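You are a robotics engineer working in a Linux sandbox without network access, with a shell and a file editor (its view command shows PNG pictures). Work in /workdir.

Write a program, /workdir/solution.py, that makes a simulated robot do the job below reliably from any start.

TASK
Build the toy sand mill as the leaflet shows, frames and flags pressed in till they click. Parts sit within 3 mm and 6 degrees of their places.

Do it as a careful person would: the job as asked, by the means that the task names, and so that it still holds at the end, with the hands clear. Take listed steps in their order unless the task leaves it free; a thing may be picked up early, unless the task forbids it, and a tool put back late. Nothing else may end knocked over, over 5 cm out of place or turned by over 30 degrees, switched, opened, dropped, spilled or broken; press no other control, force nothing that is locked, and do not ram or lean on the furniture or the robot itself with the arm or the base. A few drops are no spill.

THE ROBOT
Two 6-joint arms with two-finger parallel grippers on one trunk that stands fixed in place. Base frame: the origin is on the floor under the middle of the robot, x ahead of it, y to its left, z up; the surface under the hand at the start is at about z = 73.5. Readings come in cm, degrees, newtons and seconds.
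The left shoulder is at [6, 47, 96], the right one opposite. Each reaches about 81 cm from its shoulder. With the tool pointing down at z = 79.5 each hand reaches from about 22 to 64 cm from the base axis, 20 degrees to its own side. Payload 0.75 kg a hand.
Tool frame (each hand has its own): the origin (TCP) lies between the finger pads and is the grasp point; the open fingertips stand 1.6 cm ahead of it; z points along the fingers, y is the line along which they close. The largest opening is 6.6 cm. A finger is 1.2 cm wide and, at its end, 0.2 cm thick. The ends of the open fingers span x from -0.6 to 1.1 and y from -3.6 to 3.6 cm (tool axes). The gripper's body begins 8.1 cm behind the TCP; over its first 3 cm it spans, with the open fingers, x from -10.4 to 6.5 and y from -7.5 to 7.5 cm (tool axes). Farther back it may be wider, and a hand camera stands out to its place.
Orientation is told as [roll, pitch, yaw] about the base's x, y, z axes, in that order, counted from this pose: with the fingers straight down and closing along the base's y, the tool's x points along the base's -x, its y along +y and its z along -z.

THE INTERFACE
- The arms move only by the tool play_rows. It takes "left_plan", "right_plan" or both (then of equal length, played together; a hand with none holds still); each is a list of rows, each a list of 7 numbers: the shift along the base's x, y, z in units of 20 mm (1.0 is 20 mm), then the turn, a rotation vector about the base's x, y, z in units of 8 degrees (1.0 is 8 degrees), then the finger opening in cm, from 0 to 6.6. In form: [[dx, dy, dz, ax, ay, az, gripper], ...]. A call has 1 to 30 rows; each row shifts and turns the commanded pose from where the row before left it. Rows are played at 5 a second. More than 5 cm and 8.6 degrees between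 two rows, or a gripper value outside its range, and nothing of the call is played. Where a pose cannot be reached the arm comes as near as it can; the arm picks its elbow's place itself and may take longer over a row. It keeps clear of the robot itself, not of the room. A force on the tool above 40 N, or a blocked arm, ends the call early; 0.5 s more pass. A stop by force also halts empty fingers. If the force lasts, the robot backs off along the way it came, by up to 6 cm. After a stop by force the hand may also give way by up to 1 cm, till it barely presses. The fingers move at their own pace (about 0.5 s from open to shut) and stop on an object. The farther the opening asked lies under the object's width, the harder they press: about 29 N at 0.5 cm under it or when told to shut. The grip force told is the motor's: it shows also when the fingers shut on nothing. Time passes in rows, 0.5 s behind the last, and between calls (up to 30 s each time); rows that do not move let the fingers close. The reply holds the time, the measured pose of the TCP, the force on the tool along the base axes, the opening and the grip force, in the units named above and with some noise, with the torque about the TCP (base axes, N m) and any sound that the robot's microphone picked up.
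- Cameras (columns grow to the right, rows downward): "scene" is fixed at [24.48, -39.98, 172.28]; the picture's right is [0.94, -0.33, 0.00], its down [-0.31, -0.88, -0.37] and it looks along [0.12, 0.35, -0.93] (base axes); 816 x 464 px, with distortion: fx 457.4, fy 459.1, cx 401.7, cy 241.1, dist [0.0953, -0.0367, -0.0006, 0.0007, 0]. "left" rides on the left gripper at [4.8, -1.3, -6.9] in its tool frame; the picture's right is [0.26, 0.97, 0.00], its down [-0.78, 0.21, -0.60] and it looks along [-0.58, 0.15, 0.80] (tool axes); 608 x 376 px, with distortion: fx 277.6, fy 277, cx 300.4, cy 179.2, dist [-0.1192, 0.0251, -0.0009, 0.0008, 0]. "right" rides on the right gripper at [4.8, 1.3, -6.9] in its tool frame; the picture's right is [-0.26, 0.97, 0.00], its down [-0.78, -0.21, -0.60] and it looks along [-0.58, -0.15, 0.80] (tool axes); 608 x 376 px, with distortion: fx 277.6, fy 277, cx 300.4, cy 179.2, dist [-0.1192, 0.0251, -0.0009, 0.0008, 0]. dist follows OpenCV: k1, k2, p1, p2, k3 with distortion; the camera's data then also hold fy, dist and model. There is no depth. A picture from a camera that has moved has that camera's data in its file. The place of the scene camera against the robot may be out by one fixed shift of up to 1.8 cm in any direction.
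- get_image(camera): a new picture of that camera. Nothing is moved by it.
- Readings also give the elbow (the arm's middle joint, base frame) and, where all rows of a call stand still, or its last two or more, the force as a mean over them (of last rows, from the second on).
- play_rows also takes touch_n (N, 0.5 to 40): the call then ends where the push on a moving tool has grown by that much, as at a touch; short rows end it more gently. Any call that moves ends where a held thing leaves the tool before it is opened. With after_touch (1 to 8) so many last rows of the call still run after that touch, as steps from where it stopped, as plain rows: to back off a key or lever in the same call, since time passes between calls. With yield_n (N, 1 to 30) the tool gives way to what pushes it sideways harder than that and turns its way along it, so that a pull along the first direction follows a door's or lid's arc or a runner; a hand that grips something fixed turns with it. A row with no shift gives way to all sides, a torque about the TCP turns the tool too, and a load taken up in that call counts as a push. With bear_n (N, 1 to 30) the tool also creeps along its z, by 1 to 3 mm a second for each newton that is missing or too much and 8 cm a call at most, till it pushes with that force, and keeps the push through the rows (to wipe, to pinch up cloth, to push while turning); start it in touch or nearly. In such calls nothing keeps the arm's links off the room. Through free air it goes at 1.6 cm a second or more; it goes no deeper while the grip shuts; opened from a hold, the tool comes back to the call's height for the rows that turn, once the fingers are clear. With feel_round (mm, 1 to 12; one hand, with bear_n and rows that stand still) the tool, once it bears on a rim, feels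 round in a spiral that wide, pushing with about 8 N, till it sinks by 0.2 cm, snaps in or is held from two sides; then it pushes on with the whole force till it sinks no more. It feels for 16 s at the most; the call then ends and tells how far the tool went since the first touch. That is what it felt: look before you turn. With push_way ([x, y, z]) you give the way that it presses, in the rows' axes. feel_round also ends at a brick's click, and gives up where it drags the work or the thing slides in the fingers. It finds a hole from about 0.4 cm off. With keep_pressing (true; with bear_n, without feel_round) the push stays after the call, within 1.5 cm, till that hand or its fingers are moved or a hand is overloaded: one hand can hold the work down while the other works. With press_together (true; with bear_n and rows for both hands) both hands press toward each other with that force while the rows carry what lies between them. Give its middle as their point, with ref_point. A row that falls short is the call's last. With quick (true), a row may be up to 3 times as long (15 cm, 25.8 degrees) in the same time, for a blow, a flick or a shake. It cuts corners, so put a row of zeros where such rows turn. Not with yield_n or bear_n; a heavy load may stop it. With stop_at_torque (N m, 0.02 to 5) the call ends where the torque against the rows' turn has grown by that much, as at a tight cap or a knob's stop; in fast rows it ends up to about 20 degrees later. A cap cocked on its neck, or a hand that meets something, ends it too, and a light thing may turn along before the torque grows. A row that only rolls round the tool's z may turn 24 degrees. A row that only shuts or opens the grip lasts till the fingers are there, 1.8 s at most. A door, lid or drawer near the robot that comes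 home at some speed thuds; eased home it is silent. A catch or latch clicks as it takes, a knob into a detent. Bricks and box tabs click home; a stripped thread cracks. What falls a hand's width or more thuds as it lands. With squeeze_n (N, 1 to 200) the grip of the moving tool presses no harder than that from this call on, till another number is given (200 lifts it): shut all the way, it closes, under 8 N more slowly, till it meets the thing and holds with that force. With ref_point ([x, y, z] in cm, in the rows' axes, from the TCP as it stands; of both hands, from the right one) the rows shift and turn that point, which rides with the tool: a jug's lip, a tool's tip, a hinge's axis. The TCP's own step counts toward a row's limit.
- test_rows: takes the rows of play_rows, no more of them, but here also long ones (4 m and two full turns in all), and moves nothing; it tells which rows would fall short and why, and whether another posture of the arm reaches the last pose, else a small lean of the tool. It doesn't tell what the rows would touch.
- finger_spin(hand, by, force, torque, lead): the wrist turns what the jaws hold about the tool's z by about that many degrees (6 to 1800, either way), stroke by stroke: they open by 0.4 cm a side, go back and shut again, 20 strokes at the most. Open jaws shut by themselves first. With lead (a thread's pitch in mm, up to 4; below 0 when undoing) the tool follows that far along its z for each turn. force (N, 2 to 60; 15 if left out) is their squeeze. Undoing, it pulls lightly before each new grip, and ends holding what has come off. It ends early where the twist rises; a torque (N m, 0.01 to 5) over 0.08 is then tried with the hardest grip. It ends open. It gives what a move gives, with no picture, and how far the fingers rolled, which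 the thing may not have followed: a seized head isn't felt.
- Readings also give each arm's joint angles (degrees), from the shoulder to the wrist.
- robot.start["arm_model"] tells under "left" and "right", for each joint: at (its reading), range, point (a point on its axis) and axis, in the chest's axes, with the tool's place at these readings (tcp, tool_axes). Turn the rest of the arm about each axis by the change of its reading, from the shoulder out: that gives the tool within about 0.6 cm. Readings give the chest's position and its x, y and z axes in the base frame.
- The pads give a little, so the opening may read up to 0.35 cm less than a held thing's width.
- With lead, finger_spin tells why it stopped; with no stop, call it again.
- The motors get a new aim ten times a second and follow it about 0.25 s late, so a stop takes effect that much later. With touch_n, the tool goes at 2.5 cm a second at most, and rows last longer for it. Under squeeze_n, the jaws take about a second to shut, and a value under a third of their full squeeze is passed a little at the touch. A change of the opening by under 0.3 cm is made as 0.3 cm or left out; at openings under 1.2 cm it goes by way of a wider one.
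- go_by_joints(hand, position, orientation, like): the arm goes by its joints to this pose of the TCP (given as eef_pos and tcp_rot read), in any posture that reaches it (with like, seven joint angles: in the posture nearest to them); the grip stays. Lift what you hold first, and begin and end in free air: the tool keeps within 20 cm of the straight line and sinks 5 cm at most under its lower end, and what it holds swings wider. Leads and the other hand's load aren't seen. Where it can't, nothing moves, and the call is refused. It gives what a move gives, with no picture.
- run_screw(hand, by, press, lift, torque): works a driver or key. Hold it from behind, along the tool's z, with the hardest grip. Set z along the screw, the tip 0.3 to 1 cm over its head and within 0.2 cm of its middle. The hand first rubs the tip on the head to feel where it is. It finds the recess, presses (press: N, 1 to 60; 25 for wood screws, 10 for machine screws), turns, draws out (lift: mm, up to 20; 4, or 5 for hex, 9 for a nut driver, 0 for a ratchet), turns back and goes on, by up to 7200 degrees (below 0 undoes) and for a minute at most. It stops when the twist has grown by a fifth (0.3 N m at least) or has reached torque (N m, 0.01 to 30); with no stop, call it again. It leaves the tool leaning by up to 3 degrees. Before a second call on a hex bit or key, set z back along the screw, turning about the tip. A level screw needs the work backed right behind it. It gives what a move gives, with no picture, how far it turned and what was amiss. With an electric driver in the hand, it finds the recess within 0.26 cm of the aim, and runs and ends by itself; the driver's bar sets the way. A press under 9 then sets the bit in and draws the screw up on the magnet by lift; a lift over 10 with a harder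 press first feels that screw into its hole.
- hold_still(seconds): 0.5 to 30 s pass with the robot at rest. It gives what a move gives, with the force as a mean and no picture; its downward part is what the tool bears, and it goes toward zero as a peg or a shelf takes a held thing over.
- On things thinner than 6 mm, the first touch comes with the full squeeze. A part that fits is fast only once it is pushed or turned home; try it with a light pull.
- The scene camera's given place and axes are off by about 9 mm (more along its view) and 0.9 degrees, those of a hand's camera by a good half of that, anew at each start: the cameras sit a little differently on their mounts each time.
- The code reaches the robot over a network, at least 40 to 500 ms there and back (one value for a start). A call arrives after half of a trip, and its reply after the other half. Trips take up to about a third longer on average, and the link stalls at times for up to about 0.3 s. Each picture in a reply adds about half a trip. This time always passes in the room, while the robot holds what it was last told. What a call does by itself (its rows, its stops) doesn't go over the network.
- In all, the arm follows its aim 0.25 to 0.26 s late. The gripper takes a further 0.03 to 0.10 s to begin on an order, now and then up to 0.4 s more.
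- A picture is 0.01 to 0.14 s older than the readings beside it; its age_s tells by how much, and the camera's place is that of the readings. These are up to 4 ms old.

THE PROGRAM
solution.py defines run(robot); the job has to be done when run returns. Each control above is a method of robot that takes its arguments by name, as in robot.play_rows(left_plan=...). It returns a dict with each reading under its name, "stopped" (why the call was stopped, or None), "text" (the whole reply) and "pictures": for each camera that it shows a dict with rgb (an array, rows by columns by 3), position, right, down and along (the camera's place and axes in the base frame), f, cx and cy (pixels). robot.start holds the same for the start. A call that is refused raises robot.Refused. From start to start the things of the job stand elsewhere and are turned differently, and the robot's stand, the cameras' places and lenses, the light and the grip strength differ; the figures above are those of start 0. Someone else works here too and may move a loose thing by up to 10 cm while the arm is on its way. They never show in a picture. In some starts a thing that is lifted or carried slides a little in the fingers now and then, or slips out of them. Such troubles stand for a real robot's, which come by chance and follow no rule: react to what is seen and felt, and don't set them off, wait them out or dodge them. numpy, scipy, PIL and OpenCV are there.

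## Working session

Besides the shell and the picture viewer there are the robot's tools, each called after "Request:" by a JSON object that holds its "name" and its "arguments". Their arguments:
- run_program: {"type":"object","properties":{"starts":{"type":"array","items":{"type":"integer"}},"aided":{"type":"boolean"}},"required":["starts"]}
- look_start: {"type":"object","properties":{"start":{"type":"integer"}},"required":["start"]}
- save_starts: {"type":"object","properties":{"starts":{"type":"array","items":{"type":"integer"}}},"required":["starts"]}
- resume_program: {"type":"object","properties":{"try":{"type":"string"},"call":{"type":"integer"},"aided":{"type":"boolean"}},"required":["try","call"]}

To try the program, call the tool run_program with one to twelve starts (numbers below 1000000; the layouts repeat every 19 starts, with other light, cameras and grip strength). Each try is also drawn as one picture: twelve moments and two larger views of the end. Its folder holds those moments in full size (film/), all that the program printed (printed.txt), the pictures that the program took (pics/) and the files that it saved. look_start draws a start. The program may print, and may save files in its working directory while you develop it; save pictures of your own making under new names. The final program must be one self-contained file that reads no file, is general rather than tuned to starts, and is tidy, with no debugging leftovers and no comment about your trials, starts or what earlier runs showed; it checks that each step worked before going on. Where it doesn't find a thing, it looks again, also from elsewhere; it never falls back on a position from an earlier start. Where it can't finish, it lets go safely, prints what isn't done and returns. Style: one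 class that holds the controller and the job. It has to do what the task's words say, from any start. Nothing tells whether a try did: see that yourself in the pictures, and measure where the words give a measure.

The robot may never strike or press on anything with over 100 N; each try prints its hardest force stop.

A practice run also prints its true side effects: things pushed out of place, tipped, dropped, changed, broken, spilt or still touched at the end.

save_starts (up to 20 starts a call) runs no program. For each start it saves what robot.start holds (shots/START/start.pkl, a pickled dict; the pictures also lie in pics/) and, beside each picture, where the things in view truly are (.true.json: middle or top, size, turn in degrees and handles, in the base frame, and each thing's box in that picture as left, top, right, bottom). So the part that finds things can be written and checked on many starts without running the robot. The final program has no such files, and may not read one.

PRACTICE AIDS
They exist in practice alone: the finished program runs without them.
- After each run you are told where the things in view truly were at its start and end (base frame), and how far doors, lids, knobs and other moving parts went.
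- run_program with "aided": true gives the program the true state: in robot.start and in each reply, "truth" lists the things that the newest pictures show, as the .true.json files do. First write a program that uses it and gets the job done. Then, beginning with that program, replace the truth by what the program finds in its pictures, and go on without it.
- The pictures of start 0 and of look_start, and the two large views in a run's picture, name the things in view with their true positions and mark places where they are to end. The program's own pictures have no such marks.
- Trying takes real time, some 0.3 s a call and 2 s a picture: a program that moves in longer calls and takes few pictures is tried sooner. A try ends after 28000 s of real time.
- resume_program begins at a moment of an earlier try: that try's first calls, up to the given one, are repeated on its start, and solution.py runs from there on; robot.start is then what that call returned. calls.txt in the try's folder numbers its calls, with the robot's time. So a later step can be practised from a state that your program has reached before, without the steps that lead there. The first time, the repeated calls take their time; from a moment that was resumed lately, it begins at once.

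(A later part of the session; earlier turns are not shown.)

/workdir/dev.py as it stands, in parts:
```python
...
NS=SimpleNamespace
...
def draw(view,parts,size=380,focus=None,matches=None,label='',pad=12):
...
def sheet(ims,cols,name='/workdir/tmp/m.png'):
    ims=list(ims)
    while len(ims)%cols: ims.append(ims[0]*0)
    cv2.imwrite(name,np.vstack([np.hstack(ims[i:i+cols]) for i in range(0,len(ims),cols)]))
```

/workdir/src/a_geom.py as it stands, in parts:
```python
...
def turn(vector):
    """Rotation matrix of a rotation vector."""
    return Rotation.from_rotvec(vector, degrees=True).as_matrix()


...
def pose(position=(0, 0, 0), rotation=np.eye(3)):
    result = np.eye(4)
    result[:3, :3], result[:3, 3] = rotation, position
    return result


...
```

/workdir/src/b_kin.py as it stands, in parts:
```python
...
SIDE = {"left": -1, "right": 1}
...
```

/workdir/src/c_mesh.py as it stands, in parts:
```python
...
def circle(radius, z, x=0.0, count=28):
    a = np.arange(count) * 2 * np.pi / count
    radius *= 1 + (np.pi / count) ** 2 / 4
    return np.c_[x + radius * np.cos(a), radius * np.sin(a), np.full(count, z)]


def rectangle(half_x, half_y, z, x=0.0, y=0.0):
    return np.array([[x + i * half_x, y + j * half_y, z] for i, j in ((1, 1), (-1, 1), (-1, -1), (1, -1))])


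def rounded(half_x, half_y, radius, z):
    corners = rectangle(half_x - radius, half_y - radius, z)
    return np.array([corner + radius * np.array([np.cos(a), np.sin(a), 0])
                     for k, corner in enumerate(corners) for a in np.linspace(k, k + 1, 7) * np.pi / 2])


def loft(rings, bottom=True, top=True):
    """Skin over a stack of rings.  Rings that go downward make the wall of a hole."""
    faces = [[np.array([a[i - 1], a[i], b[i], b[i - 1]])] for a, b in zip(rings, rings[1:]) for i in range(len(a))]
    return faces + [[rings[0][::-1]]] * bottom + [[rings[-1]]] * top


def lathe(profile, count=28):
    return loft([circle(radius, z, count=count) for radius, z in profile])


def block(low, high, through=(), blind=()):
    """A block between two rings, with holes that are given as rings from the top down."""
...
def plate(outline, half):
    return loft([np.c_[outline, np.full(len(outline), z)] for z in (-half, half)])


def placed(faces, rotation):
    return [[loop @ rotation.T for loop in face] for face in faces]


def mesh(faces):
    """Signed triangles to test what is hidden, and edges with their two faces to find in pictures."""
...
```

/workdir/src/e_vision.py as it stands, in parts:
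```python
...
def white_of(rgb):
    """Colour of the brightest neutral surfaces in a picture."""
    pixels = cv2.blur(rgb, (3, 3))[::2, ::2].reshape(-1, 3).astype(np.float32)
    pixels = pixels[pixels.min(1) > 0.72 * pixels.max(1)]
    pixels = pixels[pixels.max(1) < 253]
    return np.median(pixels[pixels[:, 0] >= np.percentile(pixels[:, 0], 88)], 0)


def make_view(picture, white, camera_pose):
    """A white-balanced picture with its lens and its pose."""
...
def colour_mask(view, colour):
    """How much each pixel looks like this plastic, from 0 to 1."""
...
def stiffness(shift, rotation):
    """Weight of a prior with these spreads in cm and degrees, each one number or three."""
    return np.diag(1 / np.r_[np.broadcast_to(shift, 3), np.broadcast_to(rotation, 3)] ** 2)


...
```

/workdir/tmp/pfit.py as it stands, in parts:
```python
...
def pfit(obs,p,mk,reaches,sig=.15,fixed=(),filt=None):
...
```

View /workdir/tmp/m.png

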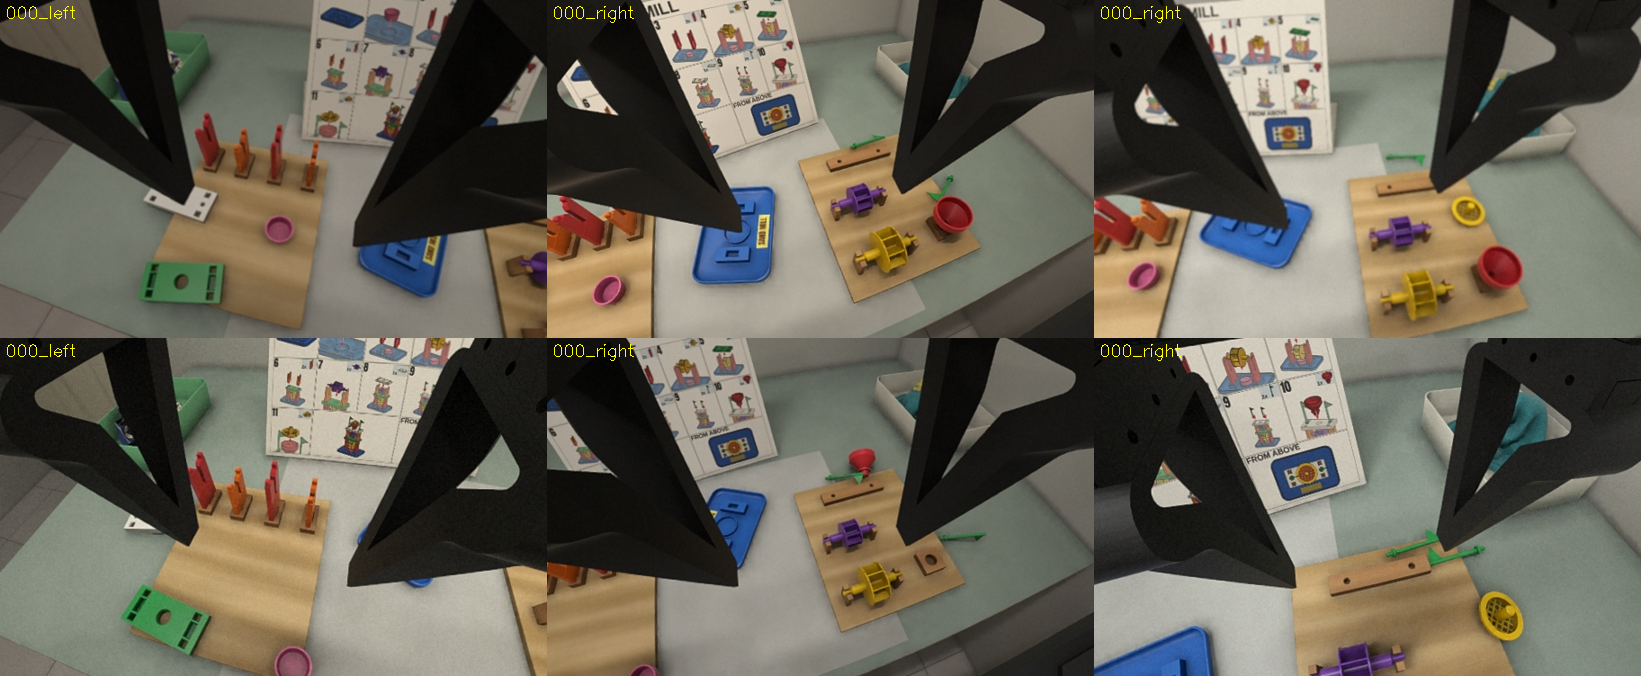

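View /workdir/tmp/lay.png

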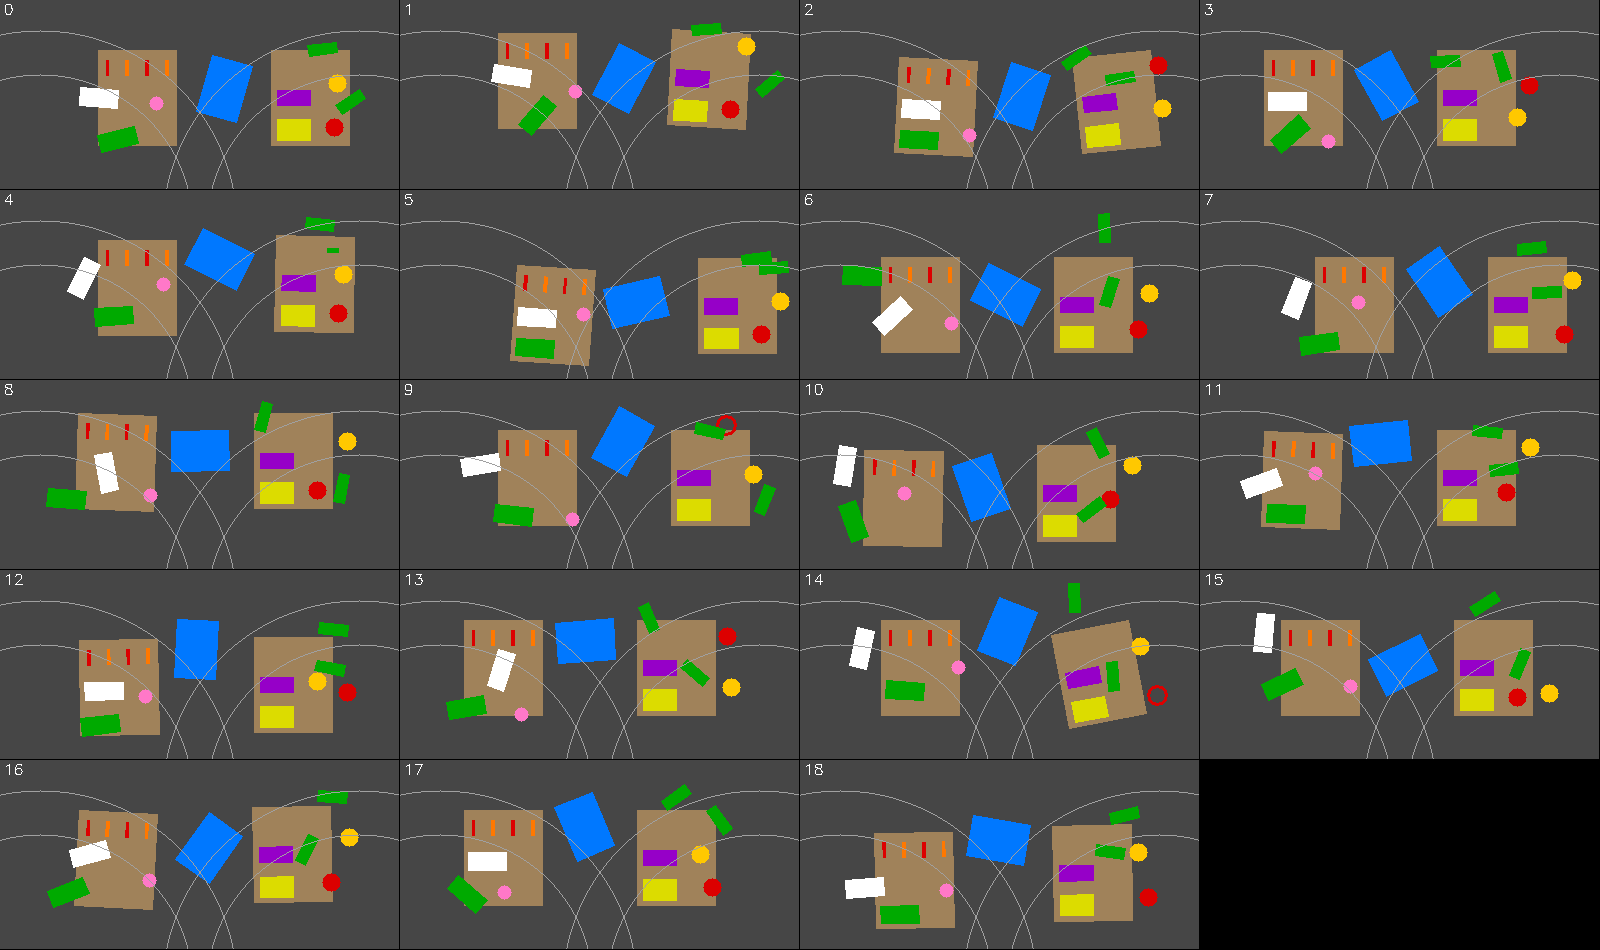

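```bash
cd /workdir && cat tmp/init.py tmp/pf2.py; python - <<'E'
import pickle,json,glob
L=pickle.load(open('runs/005_start14/log.pkl','rb'))
print([(i,t,c[0]) for i,(t,c,*_) in enumerate(L)])
N={}
for s in range(19):
    for f in glob.glob(f'shots/{s}/pics/*.true.json'):
        for t in json.load(open(f))['things']: N.setdefault(t['name'],{})[s]=t
print(N.keys())
for s in range(19): print(s,N['frame board'][s]['centre'],N['frame board'][s]['yaw'],N['wheel board'][s]['centre'],N['wheel board'][s]['yaw'])
E
```

```text
import sys; sys.path.insert(0,'/workdir')
from dev import *
exec(open('shapes.py').read())
def kind(n,p=None):
    f,p0,c=SH[n]; p=p or p0
    core=mesh(placed(lathe([(p['R']-.1,-p['w']+p['t']),(p['R']-.1,p['w']-p['t'])]),Z_TO_X)) if 'wheel' in n else None
    return NS(mesh=mesh(f(p)),colour=c,core=core,name=n)
if __name__=='__main__':
  L=pickle.load(open('runs/005_start14/log.pkl','rb'))
  st=pickle.load(open('shots/14/start.pkl','rb')); W={c:white_of(st['pictures'][c]['rgb']) for c in SIDE}; print(W)
  K={n:kind(n) for n in SH}; out=[]; ims=[]
  for i,(tag,c,o,last,cmd) in enumerate(L):
    if tag not in NAMES: continue
    t0=time.time()
    v=make_view(o['pictures'][c],W[c],cam_pose(o['pictures'][c])); v.blocked=cv2.dilate(cv2.morphologyEx((v.masks["black"]>.5).astype(np.float32),cv2.MORPH_OPEN,np.ones((9,9))),np.ones((9,9)))
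    ts=[t for t in o['truth'] if t['name']==tag]
    t=min(ts,key=lambda t:norm(pixels_of(v,np.array(t['centre']))-[300,130])); k=K[NAMES[tag]]
    Rs=[turn(Z*t['yaw'])]
    if 'flag' in tag: Rs=[turn(Z*t['yaw'])@turn(X*s*t['tilt']) for s in (1,-1)]
    elif t['tilt'] and 'wheel' not in tag: Rs=[turn(Z*a)@turn(X*t['tilt']) for a in range(0,360,15)]
    best=None
    for R in Rs:
        p=NS(kind=k,pose=pose(np.array(t['centre'])-R@k.mesh.middle,R),stiffness=None)
        sh,m=best_shift(v,visible_edges(v,[p]),36)
        if best is None or m>best[0]: best=(m,sh,p)
    m,sh,p=best
    d=apply(inv(v.pose),p.pose[:3,3])[2]
    v.pose=v.pose@pose(np.r_[-sh/v.focal*d,0]); v.stiffness=stiffness(1.,3.)
    fit([v],[p],(12,7,5,4,2.5,2,2))
    out.append((i,k.name,c,p.pose,v.pose,v.score))
    if i%3==0: print(i,k.name,'%.2f'%m,sh,'%.2f'%v.score,v.support,offset(np.eye(4),inv(v.prior)@v.pose),'%.2fs'%(time.time()-t0))
    if i in (1,8,14,23,30,39,42,53,55,64,77,81): ims.append(draw(v,[p],label=str(i)))
  pickle.dump(out,open('tmp/init.pkl','wb')); sheet(ims,4)
from pfit import *
L=pickle.load(open('runs/005_start14/log.pkl','rb')); I=pickle.load(open('tmp/init.pkl','rb')); fp,GR=pickle.load(open('tmp/fing.pkl','rb'))
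st=pickle.load(open('shots/14/start.pkl','rb')); W={c:white_of(st['pictures'][c]['rgb']) for c in SIDE}
def rd(last,c): return pose(last[c+'_eef_pos'],Rotation.from_euler('xyz',last[c+'_tcp_rot'],degrees=True).as_matrix()@DOWN)
V={}
for i,name,c,pp,vp,sc in I:
    v=make_view(L[i][2]['pictures'][c],W[c],vp); v.q=inverse(c,rd(L[i][3],c)); v.c=c; v.name=name; v.pp=pp; v.i=i; V[i]=v; v.sc=sc
for c in SIDE:
    m=np.median([v.masks['black'] for v in V.values() if v.c==c],0); m=cv2.dilate((m>.5).astype(np.float32),np.ones((7,7)))
    for v in V.values():
        if v.c==c: v.blocked=m
P={n:dict(SH[n][1]) for n in SH}
from scipy.optimize import least_squares
for it in range(3):
    for c in SIDE:
        vs=[v for v in V.values() if v.c==c and v.sc>.6]
        def res(x):
            r=[]
            for v in vs:
                cam=forward(c,v.q+x[:6])@GR[14,c]; p=cam@inv(v.pose)@v.pp; r.append(offset(v.pp,p)*[5,5,5,1,1,1])
            return np.concatenate(r+[x*.1])
        s=least_squares(res,np.zeros(6),loss='soft_l1'); r=res(s.x)[:-6].reshape(-1,6)/[5,5,5,1,1,1]
        print(c,len(vs),s.x,np.median(np.abs(r),0)*1.48)
        for v in V.values():
            if v.c==c: v.prior=forward(c,v.q+s.x)@GR[14,c]
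    if it==2: break
    for n in SH:
        vs=[v for v in V.values() if v.name==n]; k=kind(n,P[n])
        for v in vs:
            v.pose=v.prior; v.stiffness=stiffness(.4,1.); fit([v],[NS(kind=k,pose=v.pp,stiffness=None)],(12,7,5,4,3))
        if it: print(n,end=': ')
        so=sys.stdout
        if not it: sys.stdout=open('/dev/null','w')
        filt=(lambda X:X[:,2]>-.01) if 'frame' in n else None
        pfit([(v,v,v.pp,0) for v in vs],P[n],lambda p,a:kind(n,p),[4,4,3,3,2,2,1.5,1.5] if not it else [3,2,1.5,1.5,1,1],sig=.1,filt=filt); sys.stdout=so
        for v in vs: v.part.stiffness=None; fit([v],[v.part],(2,)); v.sc=v.score
pickle.dump(P,open('tmp/P.pkl','wb')); pickle.dump([(v.i,v.c,v.name,v.q,v.pose,v.pp,v.sc,v.spread,L[v.i][3],L[v.i][4]) for v in V.values()],open('tmp/poses.pkl','wb'))
sheet([draw(V[i],[V[i].part],label=str(i)) for i in (2,9,16,23,30,35,42,49,55,57,64,70)],4)
[(0, 'short orange frame', 'l'), (1, 'short orange frame', 'l'), (2, 'short orange frame', 'l'), (3, 'short orange frame', 'l'), (4, 'short orange frame', 'l'), (5, 'short orange frame', 'l'), (6, 'short orange frame', 'l'), (7, 'tall red frame', 'l'), (8, 'tall red frame', 'l'), (9, 'tall red frame', 'l'), (10, 'tall red frame', 'l'), (11, 'tall red frame', 'l'), (12, 'tall red frame', 'l'), (13, 'tall red frame', 'l'), (14, 'white mill deck', 'l'), (15, 'white mill deck', 'l'), (16, 'white mill deck', 'l'), (17, 'white mill deck', 'l'), (18, 'white mill deck', 'l'), (19, 'white mill deck', 'l'), (20, 'white mill deck', 'l'), (21, 'green mill deck', 'l'), (22, 'green mill deck', 'l'), (23, 'green mill deck', 'l'), (24, 'green mill deck', 'l'), (25, 'green mill deck', 'l'), (26, 'green mill deck', 'l'), (27, 'green mill deck', 'l'), (28, 'pink catch cup', 'l'), (29, 'pink catch cup',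 'l'), (30, 'pink catch cup', 'l'), (31, 'pink catch cup', 'l'), (32, 'pink catch cup', 'l'), (33, 'pink catch cup', 'l'), (34, 'pink catch cup', 'l'), (35, 'blue mill basin', 'r'), (36, 'blue mill basin', 'r'), (37, 'blue mill basin', 'r'), (38, 'blue mill basin', 'r'), (39, 'blue mill basin', 'r'), (40, 'blue mill basin', 'r'), (41, 'large yellow wheel', 'r'), (42, 'large yellow wheel', 'r'), (43, 'large yellow wheel', 'r'), (44, 'large yellow wheel', 'r'), (45, 'large yellow wheel', 'r'), (46, 'large yellow wheel', 'r'), (47, 'large yellow wheel', 'r'), (48, 'small purple wheel', 'r'), (49, 'small purple wheel', 'r'), (50, 'small purple wheel', 'r'), (51, 'small purple wheel', 'r'), (52, 'small purple wheel', 'r'), (53, 'small purple wheel', 'r'), (54, 'small purple wheel', 'r'), (55, 'red mill funnel', 'r'), (56, 'red mill funnel', 'r'), (57, 'red mill funnel', 'r'), (58, 'red mill funnel', 'r'), (59, 'red mill funnel', 'r'), (60, 'red mill funnel', 'r'), (61, 'red mill funnel', 'r'), (62, 'yellow mill sieve', 'r'), (63, 'yellow mill sieve', 'r'), (64, 'yellow mill sieve', 'r'), (65, 'yellow mill sieve', 'r'), (66, 'yellow mill sieve', 'r'), (67, 'yellow mill sieve', 'r'), (68, 'yellow mill sieve', 'r'), (69, 'green flag', 'r'), (70, 'green flag', 'r'), (71, 'green flag', 'r'), (72, 'green flag', 'r'), (73, 'green flag', 'r'), (74, 'green flag', 'r'), (75, 'green flag', 'r'), (76, 'green flag', 'r'), (77, 'green flag', 'r'), (78, 'green flag', 'r'), (79, 'green flag', 'r'), (80, 'green flag', 'r'), (81, 'green flag', 'r'), (82, 'green flag', 'r'), (83, 'fingers', 'l'), (84, 'fingers', 'l'), (85, 'fingers', 'l'), (86, 'fingers', 'l'), (87, 'fingers', 'l'), (88, 'fingers', 'r'), (89, 'fingers', 'r'), (90, 'fingers', 'r'), (91, 'fingers', 'r'), (92, 'fingers', 'r'), (93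, 'other', 'l'), (94, 'other', 'l'), (95, 'other', 'l'), (96, 'other', 'l'), (97, 'other', 'l')]
dict_keys(['blue mill basin', 'pink catch cup', 'large yellow wheel', 'green mill deck', 'small purple wheel', 'white mill deck', 'red mill funnel', 'yellow mill sieve', 'tall red frame', 'short orange frame', 'green flag', 'frame board', 'wheel board'])
0 [44.0, 18.5, 74.5] -90.0 [44.0, -32.5, 76.0] -90.0
1 [49.0, 18.5, 74.5] -90.0 [49.5, -32.0, 76.0] -93.0
2 [41.4, 18.7, 74.5] -93.0 [42.9, -34.2, 76.0] -84.0
3 [44.0, 28.5, 74.5] -90.0 [44.0, -22.5, 76.0] -90.0
4 [44.0, 18.5, 74.5] -90.0 [45.2, -33.8, 76.0] -91.0
5 [35.9, 13.9, 74.5] -94.0 [38.7, -40.4, 76.0] -90.0
6 [39.0, 23.5, 74.5] -90.0 [39.0, -27.5, 76.0] -90.0
7 [39.0, 13.5, 74.5] -90.0 [39.0, -37.5, 76.0] -90.0
8 [48.6, 24.7, 74.5] -92.0 [49.0, -27.5, 76.0] -90.0
9 [44.0, 18.5, 74.5] -90.0 [44.0, -32.5, 76.0] -90.0
10 [38.0, 28.5, 74.5] -91.0 [39.5, -22.5, 76.0] -90.0
11 [43.4, 28.8, 74.5] -92.0 [44.0, -22.5, 76.0] -90.0
12 [38.3, 23.8, 74.5] -89.0 [39.0, -27.5, 76.0] -90.0
13 [44.0, 28.5, 74.5] -90.0 [44.0, -22.5, 76.0] -90.0
14 [44.0, 23.5, 74.5] -90.0 [42.1, -29.2, 76.0] -79.0
15 [44.0, 23.5, 74.5] -90.0 [44.0, -27.5, 76.0] -90.0
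16 [43.5, 24.7, 74.5] -93.0 [45.1, -27.2, 76.0] -89.0
17 [44.0, 28.5, 74.5] -90.0 [44.0, -22.5, 76.0] -90.0
18 [37.5, 25.1, 74.5] -89.0 [39.6, -27.3, 76.0] -89.0
```

```bash
cd /workdir && cat > src/d_parts.py <<'E'
# ------------------------------------------------------------------------------------- parts

Z_TO_X = np.array([[0.0, 0, 1], [1, 0, 0], [0, 1, 0]])
SPAN = 4.2      # Distance of the frames and of the flags from the middle of the mill.
TABLE = 73.5
BOARD = 0.9     # Thickness of the two boards on which the parts are laid out.


def box(half_x, half_y, low, high, x=0.0, y=0.0, holes=()):
    return block(rectangle(half_x, half_y, low, x, y), rectangle(half_x, half_y, high, x, y), blind=holes)


def slot_hole(half_x, half_y, top, bottom, x=0.0, y=0.0):
    return [rectangle(half_x + more, half_y + more, z, x, y) for more, z in ((0.1, top), (0, top - 0.15), (0, bottom))]


def round_hole(radius, top, bottom, x=0.0, y=0.0, count=14):
    return [circle(radius + more, z, x, count) + y * Y for more, z in ((0.09, top), (0, top - 0.15), (0, bottom))]


def basin_faces():
    profile = (0.5, 0), (0.1, 0.25), (0, 1.3), (0.22, 1.3), (0.42, 0.65), (0.57, 0.46), (0.82, 0.4)
    faces = loft([rounded(8.5 - inset, 6 - inset, 2 - inset, z) for inset, z in profile])
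    for x in (-SPAN, SPAN):
        faces += box(1.1, 2.59, 0.4, 1.6, x, holes=[slot_hole(0.44, 0.94, 1.6, 0.55, x)])
    return faces + lathe([(2.22, 0.4), (2.22, 0.9), (2.05, 0.9), (2.05, 0.401)])


def frame_faces(height, slot):
    half = [(2.2, 0), (2.2, height), (0.78, height), (0.39, height - 0.65), (0.39, slot)]
    faces = placed(plate(np.array(half + [(-y, z) for y, z in half[::-1]]), 0.4), Z_TO_X)
    for y in (-1.75, 1.75):
        faces += loft([rectangle(size, size, height + z, 0, y) for size, z in ((0.35, 0), (0.35, 0.68), (0.23, 0.9))])
    return faces + loft([rectangle(size, size + 0.5, z) for size, z in ((0.23, -0.9), (0.35, -0.68), (0.35, 0))])


def deck_faces(sockets):
    holes = [slot_hole(0.44, 0.44, 1.2, 0, x, y) for x in (-SPAN, SPAN) for y in (-1.75, 1.75)]
    return block(rectangle(5.6, 2.6, 0), rectangle(5.6, 2.6, 1.2), holes + [round_hole(0.96, 1.2, 0, count=20)], sockets)


def wheel_faces(radius):
    faces = lathe([(0.3, -4.9), (0.3, -3.6), (0.65, -3.6), (0.65, 3.6), (0.3, 3.6), (0.3, 4.9)], 14)
    for z in (-1.3, 1.15):
        faces += lathe([(radius, z), (radius, z + 0.15)])
    return placed(faces, Z_TO_X)


def funnel_faces():
    return lathe([(0.76, -1.1), (0.85, -0.9), (0.85, 0), (1.4, 0), (1.4, 0.4), (0.87, 0.4), (2.9, 2.7), (2.9, 4.0),
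                  (2.65, 4.0), (2.65, 2.8), (0.62, 0.5)])


def sieve_faces():
    faces = lathe([(2.37, -0.8), (2.5, 0), (2.9, 0), (2.9, 0.3), (2.18, 0.3), (2.15, -0.7)])
    return faces + lathe([(0.6, -0.7), (0.6, 1.82), (0.52, 1.9)], 16)


def flag_faces():
    faces = lathe([(0.22, -0.9), (0.3, -0.75), (0.3, 0), (0.63, 0), (0.63, 0.4), (0.3, 0.4), (0.3, 7.6)], 14)
    return faces + placed(plate(np.array([(0.3, 5.45), (2.62, 6.4), (0.3, 7.35)]), 0.05), turn(90 * X))


def frame_board_faces():
    faces = box(14, 11.5, 0, BOARD)
    for y in (-8.7, -2.9, 2.9, 8.7):
        faces += box(2.6, 1.1, BOARD, 2.1, 9, y, [slot_hole(0.94, 0.44, 2.1, 1.05, 9, y)])
    return faces


FLAG_STANDS = [(10.0, -4.0, 2.1), (10.0, 4.0, 2.1)]


def wheel_board_faces():
    faces = box(14, 11.5, 0, BOARD) + box(2.2, 2.2, BOARD, 2.3, -8.5, -7, [round_hole(0.96, 2.3, 1.0, -8.5, -7)])
    faces += box(1.2, 6.5, BOARD, 2.1, 10, 0, [round_hole(0.4, 2.1, 1.0, x, y) for x, y, _ in FLAG_STANDS])
    for x, top in ((-9.4, 5.1), (0.1, 4.4)):
        for y in (4.8 - SPAN, 4.8 + SPAN):
            faces += box(1.5, 0.4, BOARD, top, x, y)
    return faces
E
cat > tmp/b1.py <<'E'
import sys; sys.path.insert(0,'/workdir')
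from dev import *
exec(open('src/d_parts.py').read())
L=pickle.load(open('runs/005_start14/log.pkl','rb')); P={p[0]:p for p in pickle.load(open('tmp/poses.pkl','rb'))}
st=pickle.load(open('shots/14/start.pkl','rb')); W={c:white_of(st['pictures'][c]['rgb']) for c in SIDE}
B=[NS(kind=NS(mesh=mesh(frame_board_faces()),colour='wood',core=None),pose=pose([44,23.5,73.5])),NS(kind=NS(mesh=mesh(wheel_board_faces()),colour='wood',core=None),pose=pose([42.1,-29.2,73.5],turn(Z*11)))]
ims=[]
for i in map(int,sys.argv[1:]):
    c=L[i][1]; v=make_view(L[i][2]['pictures'][c],W[c],P[i][4]); ims.append(draw(v,B,560,label=str(i),pad=-20))
sheet(ims,3)
E
python tmp/b1.py 2 42 50 57 70 78
```

```text
(no output)
```

View /workdir/tmp/m.png

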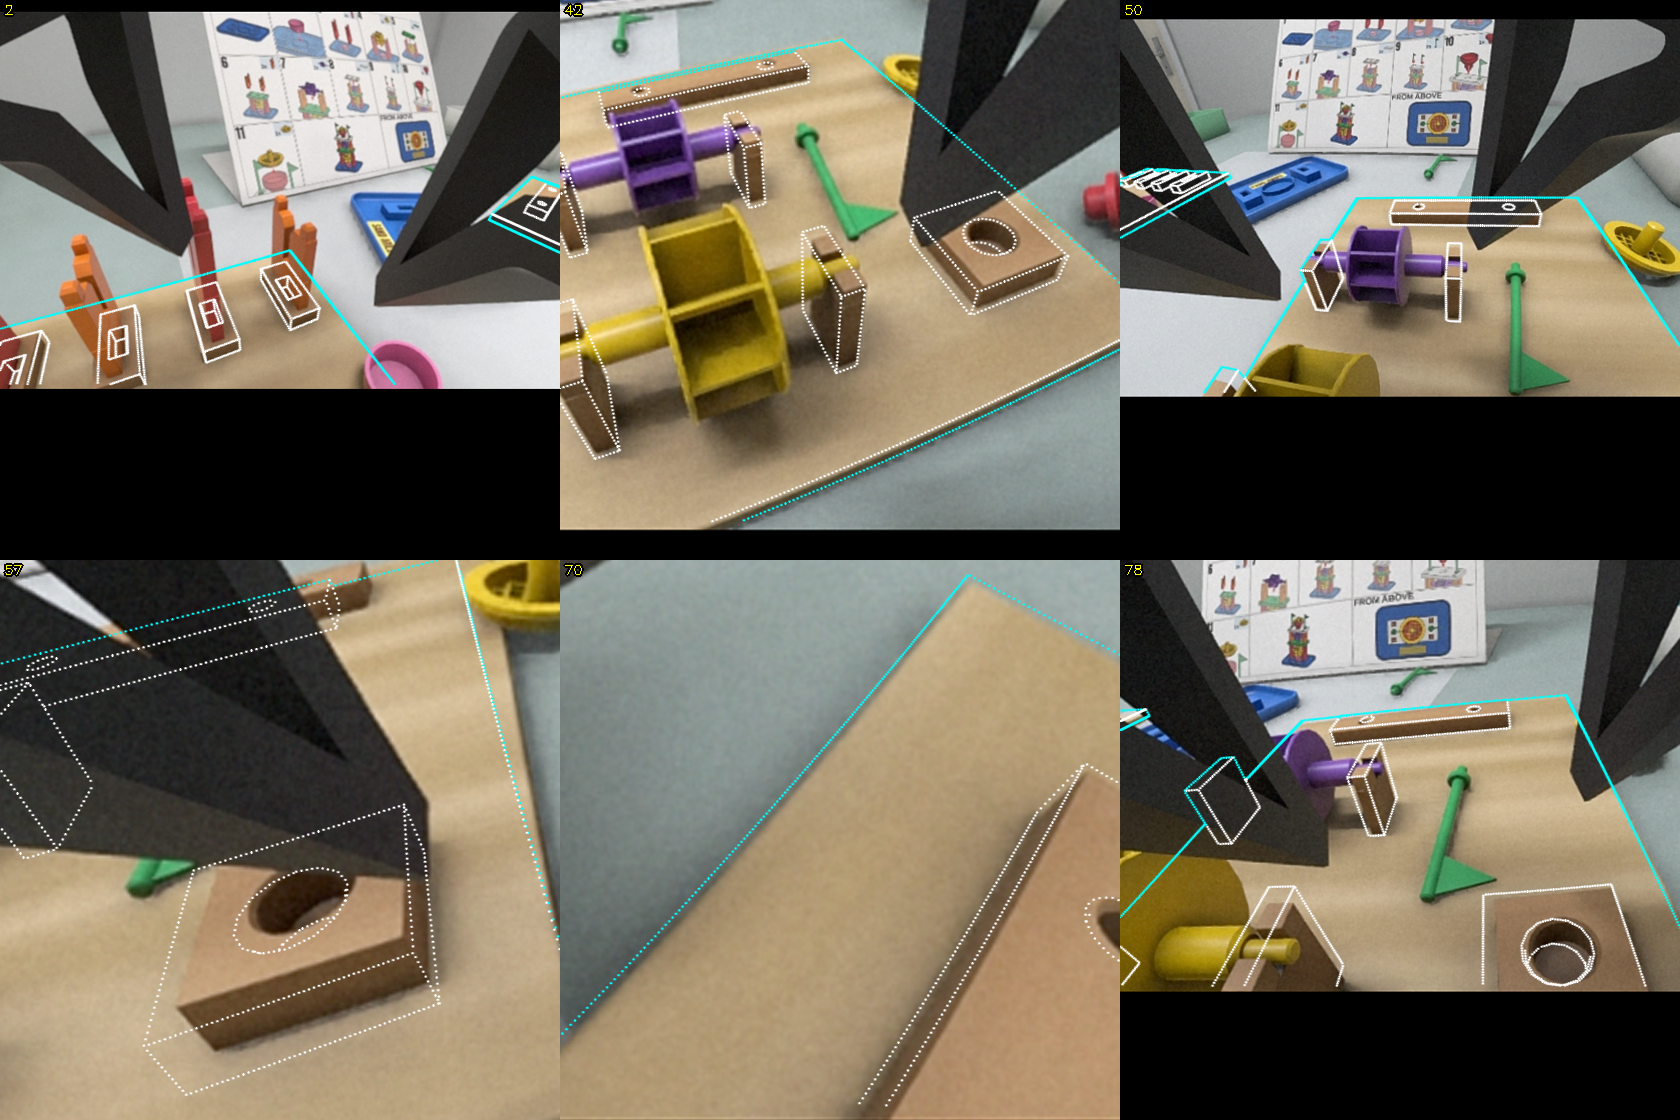

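```bash
cd /workdir && cat > tmp/b2.py <<'E'
from pfit import *
exec(open('src/d_parts.py').read())
HUES['wood']=(31,11,0.22)
L=pickle.load(open('runs/005_start14/log.pkl','rb')); P={p[0]:p for p in pickle.load(open('tmp/poses.pkl','rb'))}
st=pickle.load(open('shots/14/start.pkl','rb')); W={c:white_of(st['pictures'][c]['rgb']) for c in SIDE}
def fb(p):
    f=box(14,11.5,0,BOARD)
    for y in (-3,-1,1,3): f+=box(p['hx'],p['hy'],BOARD,2.1,p['x'],y*p['y'])
    return f
def wb(p):
    faces = box(14, 11.5, 0, BOARD) + box(p['f'], p['f'], BOARD, p['fz'], p['fx'], p['fy'], [round_hole(p['fr'], p['fz'], 1.0, p['fx'], p['fy'])])
    faces += box(p['bx'], p['by'], BOARD, p['bz'], p['x'], p['y'], [round_hole(p['r'], p['bz'], 1.0, p['x'], p['y']+y*p['s']) for y in (-1,1)])
    for x, top in ((p['x1'], p['t1']), (p['x2'], p['t2'])):
        for y in (p['wy'] - p['ws'], p['wy'] + p['ws']):
            faces += box(p['sx'], p['sy'], BOARD, top, x, y)
    return faces
out=[]
for c,f,p,pp in (('left',fb,dict(hx=2.6,hy=1.1,x=9,y=2.9),pose([44,23.5,73.5])),('right',wb,dict(f=2.,fz=2.3,fx=-8.5,fy=-7,fr=.96,bx=1.2,by=6.5,bz=2.1,x=10,y=0,r=.38,s=4,x1=-9.5,x2=0,t1=5.1,t2=4.4,wy=4.8,ws=4.2,sx=1.3,sy=.35),pose([42.1,-29.2,73.5],turn(Z*11)))):
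    vs=[make_view(L[i][2]['pictures'][c],W[c],P[i][4]) for i in P if P[i][1]==c and P[i][6]>.6]
    m=np.median([v.masks['black'] for v in vs],0); m=cv2.dilate((m>.5).astype(np.float32),np.ones((7,7)))
    for v in vs:
        v.blocked=np.maximum(m,cv2.dilate(np.max([colour_mask(v,k) for k in('red','yellow','purple','green','pink')],0),np.ones((3,3)))); v.stiffness=stiffness(.3,1.)
    pfit([(v,v,pp,0) for v in vs],p,lambda p,a:NS(mesh=mesh(f(p)),colour='wood',core=None),[10,7,4,4,4,4,3,3,2,2,1.5,1.5],sig=.15)
    out+=[draw(v,[v.part],560,pad=-20) for v in vs[2::10][:3]]
sheet(out,3)
E
python tmp/b2.py 2>&1 | grep -v -i warn
```

```text
hx=2.492(0.00) hy=1.193(0.00) x=9.063(0.01) y=2.913(0.00) | err [0.18 0.19 0.2  0.24 0.28 0.21 0.23 0.54 0.19 0.19 0.14 0.11 0.15 0.35 0.06 0.08 0.23 0.37 0.21 0.3  0.25 0.15 0.13 0.18 0.32 0.35 0.3  0.2 ]
f=1.996(0.00) fz=2.311(0.00) fx=-8.536(0.00) fy=-7.042(0.00) fr=0.987(0.00) bx=1.195(0.00) by=6.524(0.01) bz=2.085(0.00) x=10.066(0.00) y=0.002(0.01) r=0.353(0.00) s=4.228(0.01) x1=-9.543(0.00) x2=0.007(0.01) t1=5.109(0.01) t2=4.401(0.01) wy=4.823(0.00) ws=4.217(0.00) sx=1.191(0.00) sy=0.386(0.00) | err [0.2  0.35 0.28 0.24 0.16 0.23 0.24 0.15 0.17 0.15 0.13 0.13 0.19 0.12 0.15 0.12 0.07 0.15 0.38 0.57 0.25 0.23 0.09 0.14 0.17 0.33 0.34 0.11 0.23 0.22 0.24 0.18 0.07
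 0.1  0.2  0.17 0.15 0.19 0.19 0.14 0.22 0.14 0.15]
```

View /workdir/tmp/m.png

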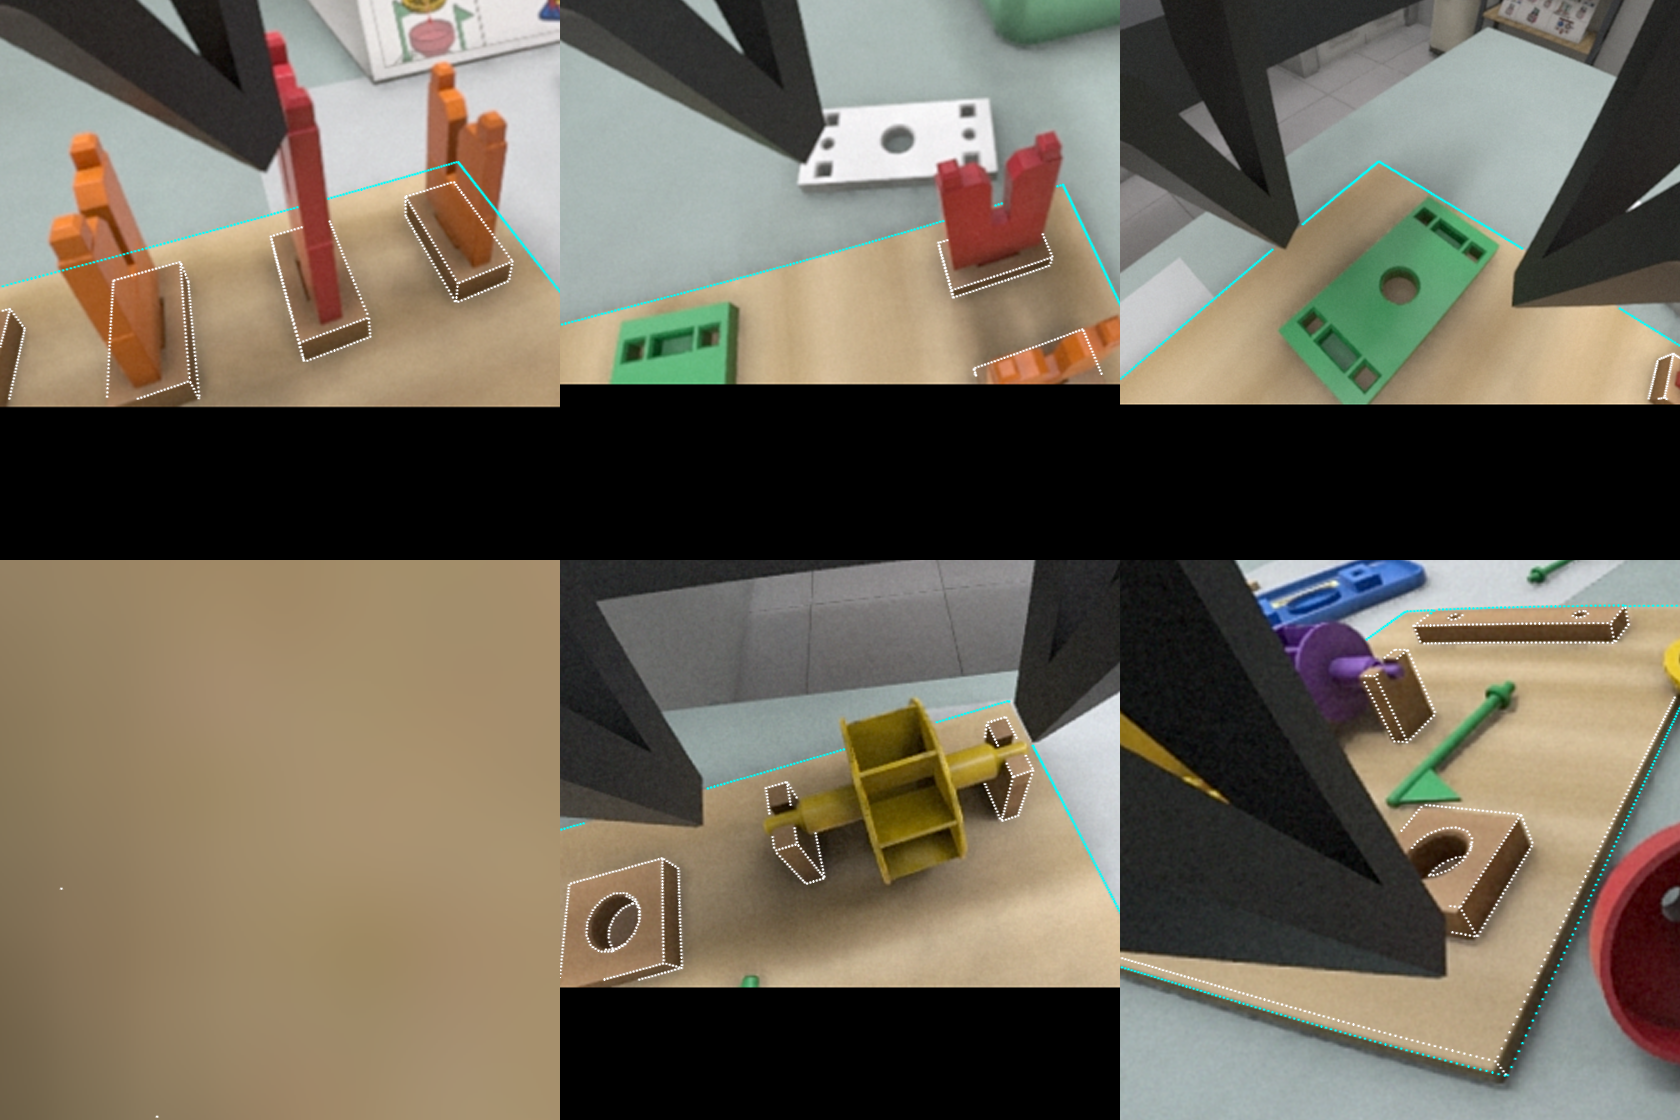

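```bash
cd /workdir && python - <<'E'
import pickle,cv2,numpy as np
L=pickle.load(open('runs/005_start14/log.pkl','rb'))
ims=[L[i][2]['pictures']['left']['rgb'][::-1,::-1,::-1] for i in range(93,98)]
s=cv2.imread('shots/0/pics/000_scene.png')[0:300,150:635]; ims.append(cv2.resize(s,(608,376)))
ims=[((im/255.)**.55*255).astype(np.uint8) for im in ims]
cv2.imwrite('tmp/m.png',np.vstack([np.hstack(ims[:3]),np.hstack(ims[3:])]))
print(L[93][3]['right_eef_pos'],[L[i][3]['right_tcp_rot'] for i in range(93,98)])
print(L[93][3]['text']); print(L[93][2]['taken'],L[93][2]['text'])
print(pickle.load(open('shots/0/start.pkl','rb')).keys())
E
```

```text
[37.73, -9.3, 91.14] [[-0.1, 0.2, 0.3], [0.8, 0.4, 45.3], [1.4, 0.1, 90.1], [1.7, -0.9, 134.8], [1.6, -1.3, 179.8]]
time: 304.4
left_eef_pos: [37.91, 8.11, 100.13]
left_tcp_rot: [-1.3, -39.7, -69.4]
left_wrist_force: [-4.0, 4.1, 0.0]
left_moment: [0.16, 0.09, -0.09]
left_width: 6.6
left_grasp_force: 0.0
left_joint angles: [43.9, 8.2, 0.0, 100.0, 28.0, 39.0, -42.8]
left_elbow: [13.31, 40.0, 124.88]
right_eef_pos: [37.73, -9.3, 91.14]
right_tcp_rot: [-0.1, 0.2, 0.3]
right_wrist_force: [-5.9, -6.7, 1.9]
right_moment: [-0.16, 0.23, -0.02]
right_width: 2.99
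right_grasp_force: 0.0
right_joint angles: [49.8, 30.5, 0.0, 74.5, 0.2, 75.3, 49.4]
right_elbow: [19.08, -31.51, 118.78]
right joints allow a turn about the tool's z of: [120.0, -220.0]
chest position: [0.0, 0.02, 95.99]
chest axes: [[1.0, 0.0, 0.0], [0.0, 1.0, 0.0], [0.0, 0.0, 1.0]]
 taken
dict_keys(['stopped', 'text', 'time', 'left_eef_pos', 'left_tcp_rot', 'left_wrist_force', 'left_moment', 'left_width', 'left_grasp_force', 'left_joint angles', 'left_elbow', 'right_eef_pos', 'right_tcp_rot', 'right_wrist_force', 'right_moment', 'right_width', 'right_grasp_force', 'right_joint angles', 'right_elbow', 'chest position', 'chest axes', 'pictures', 'arm_model'])
```

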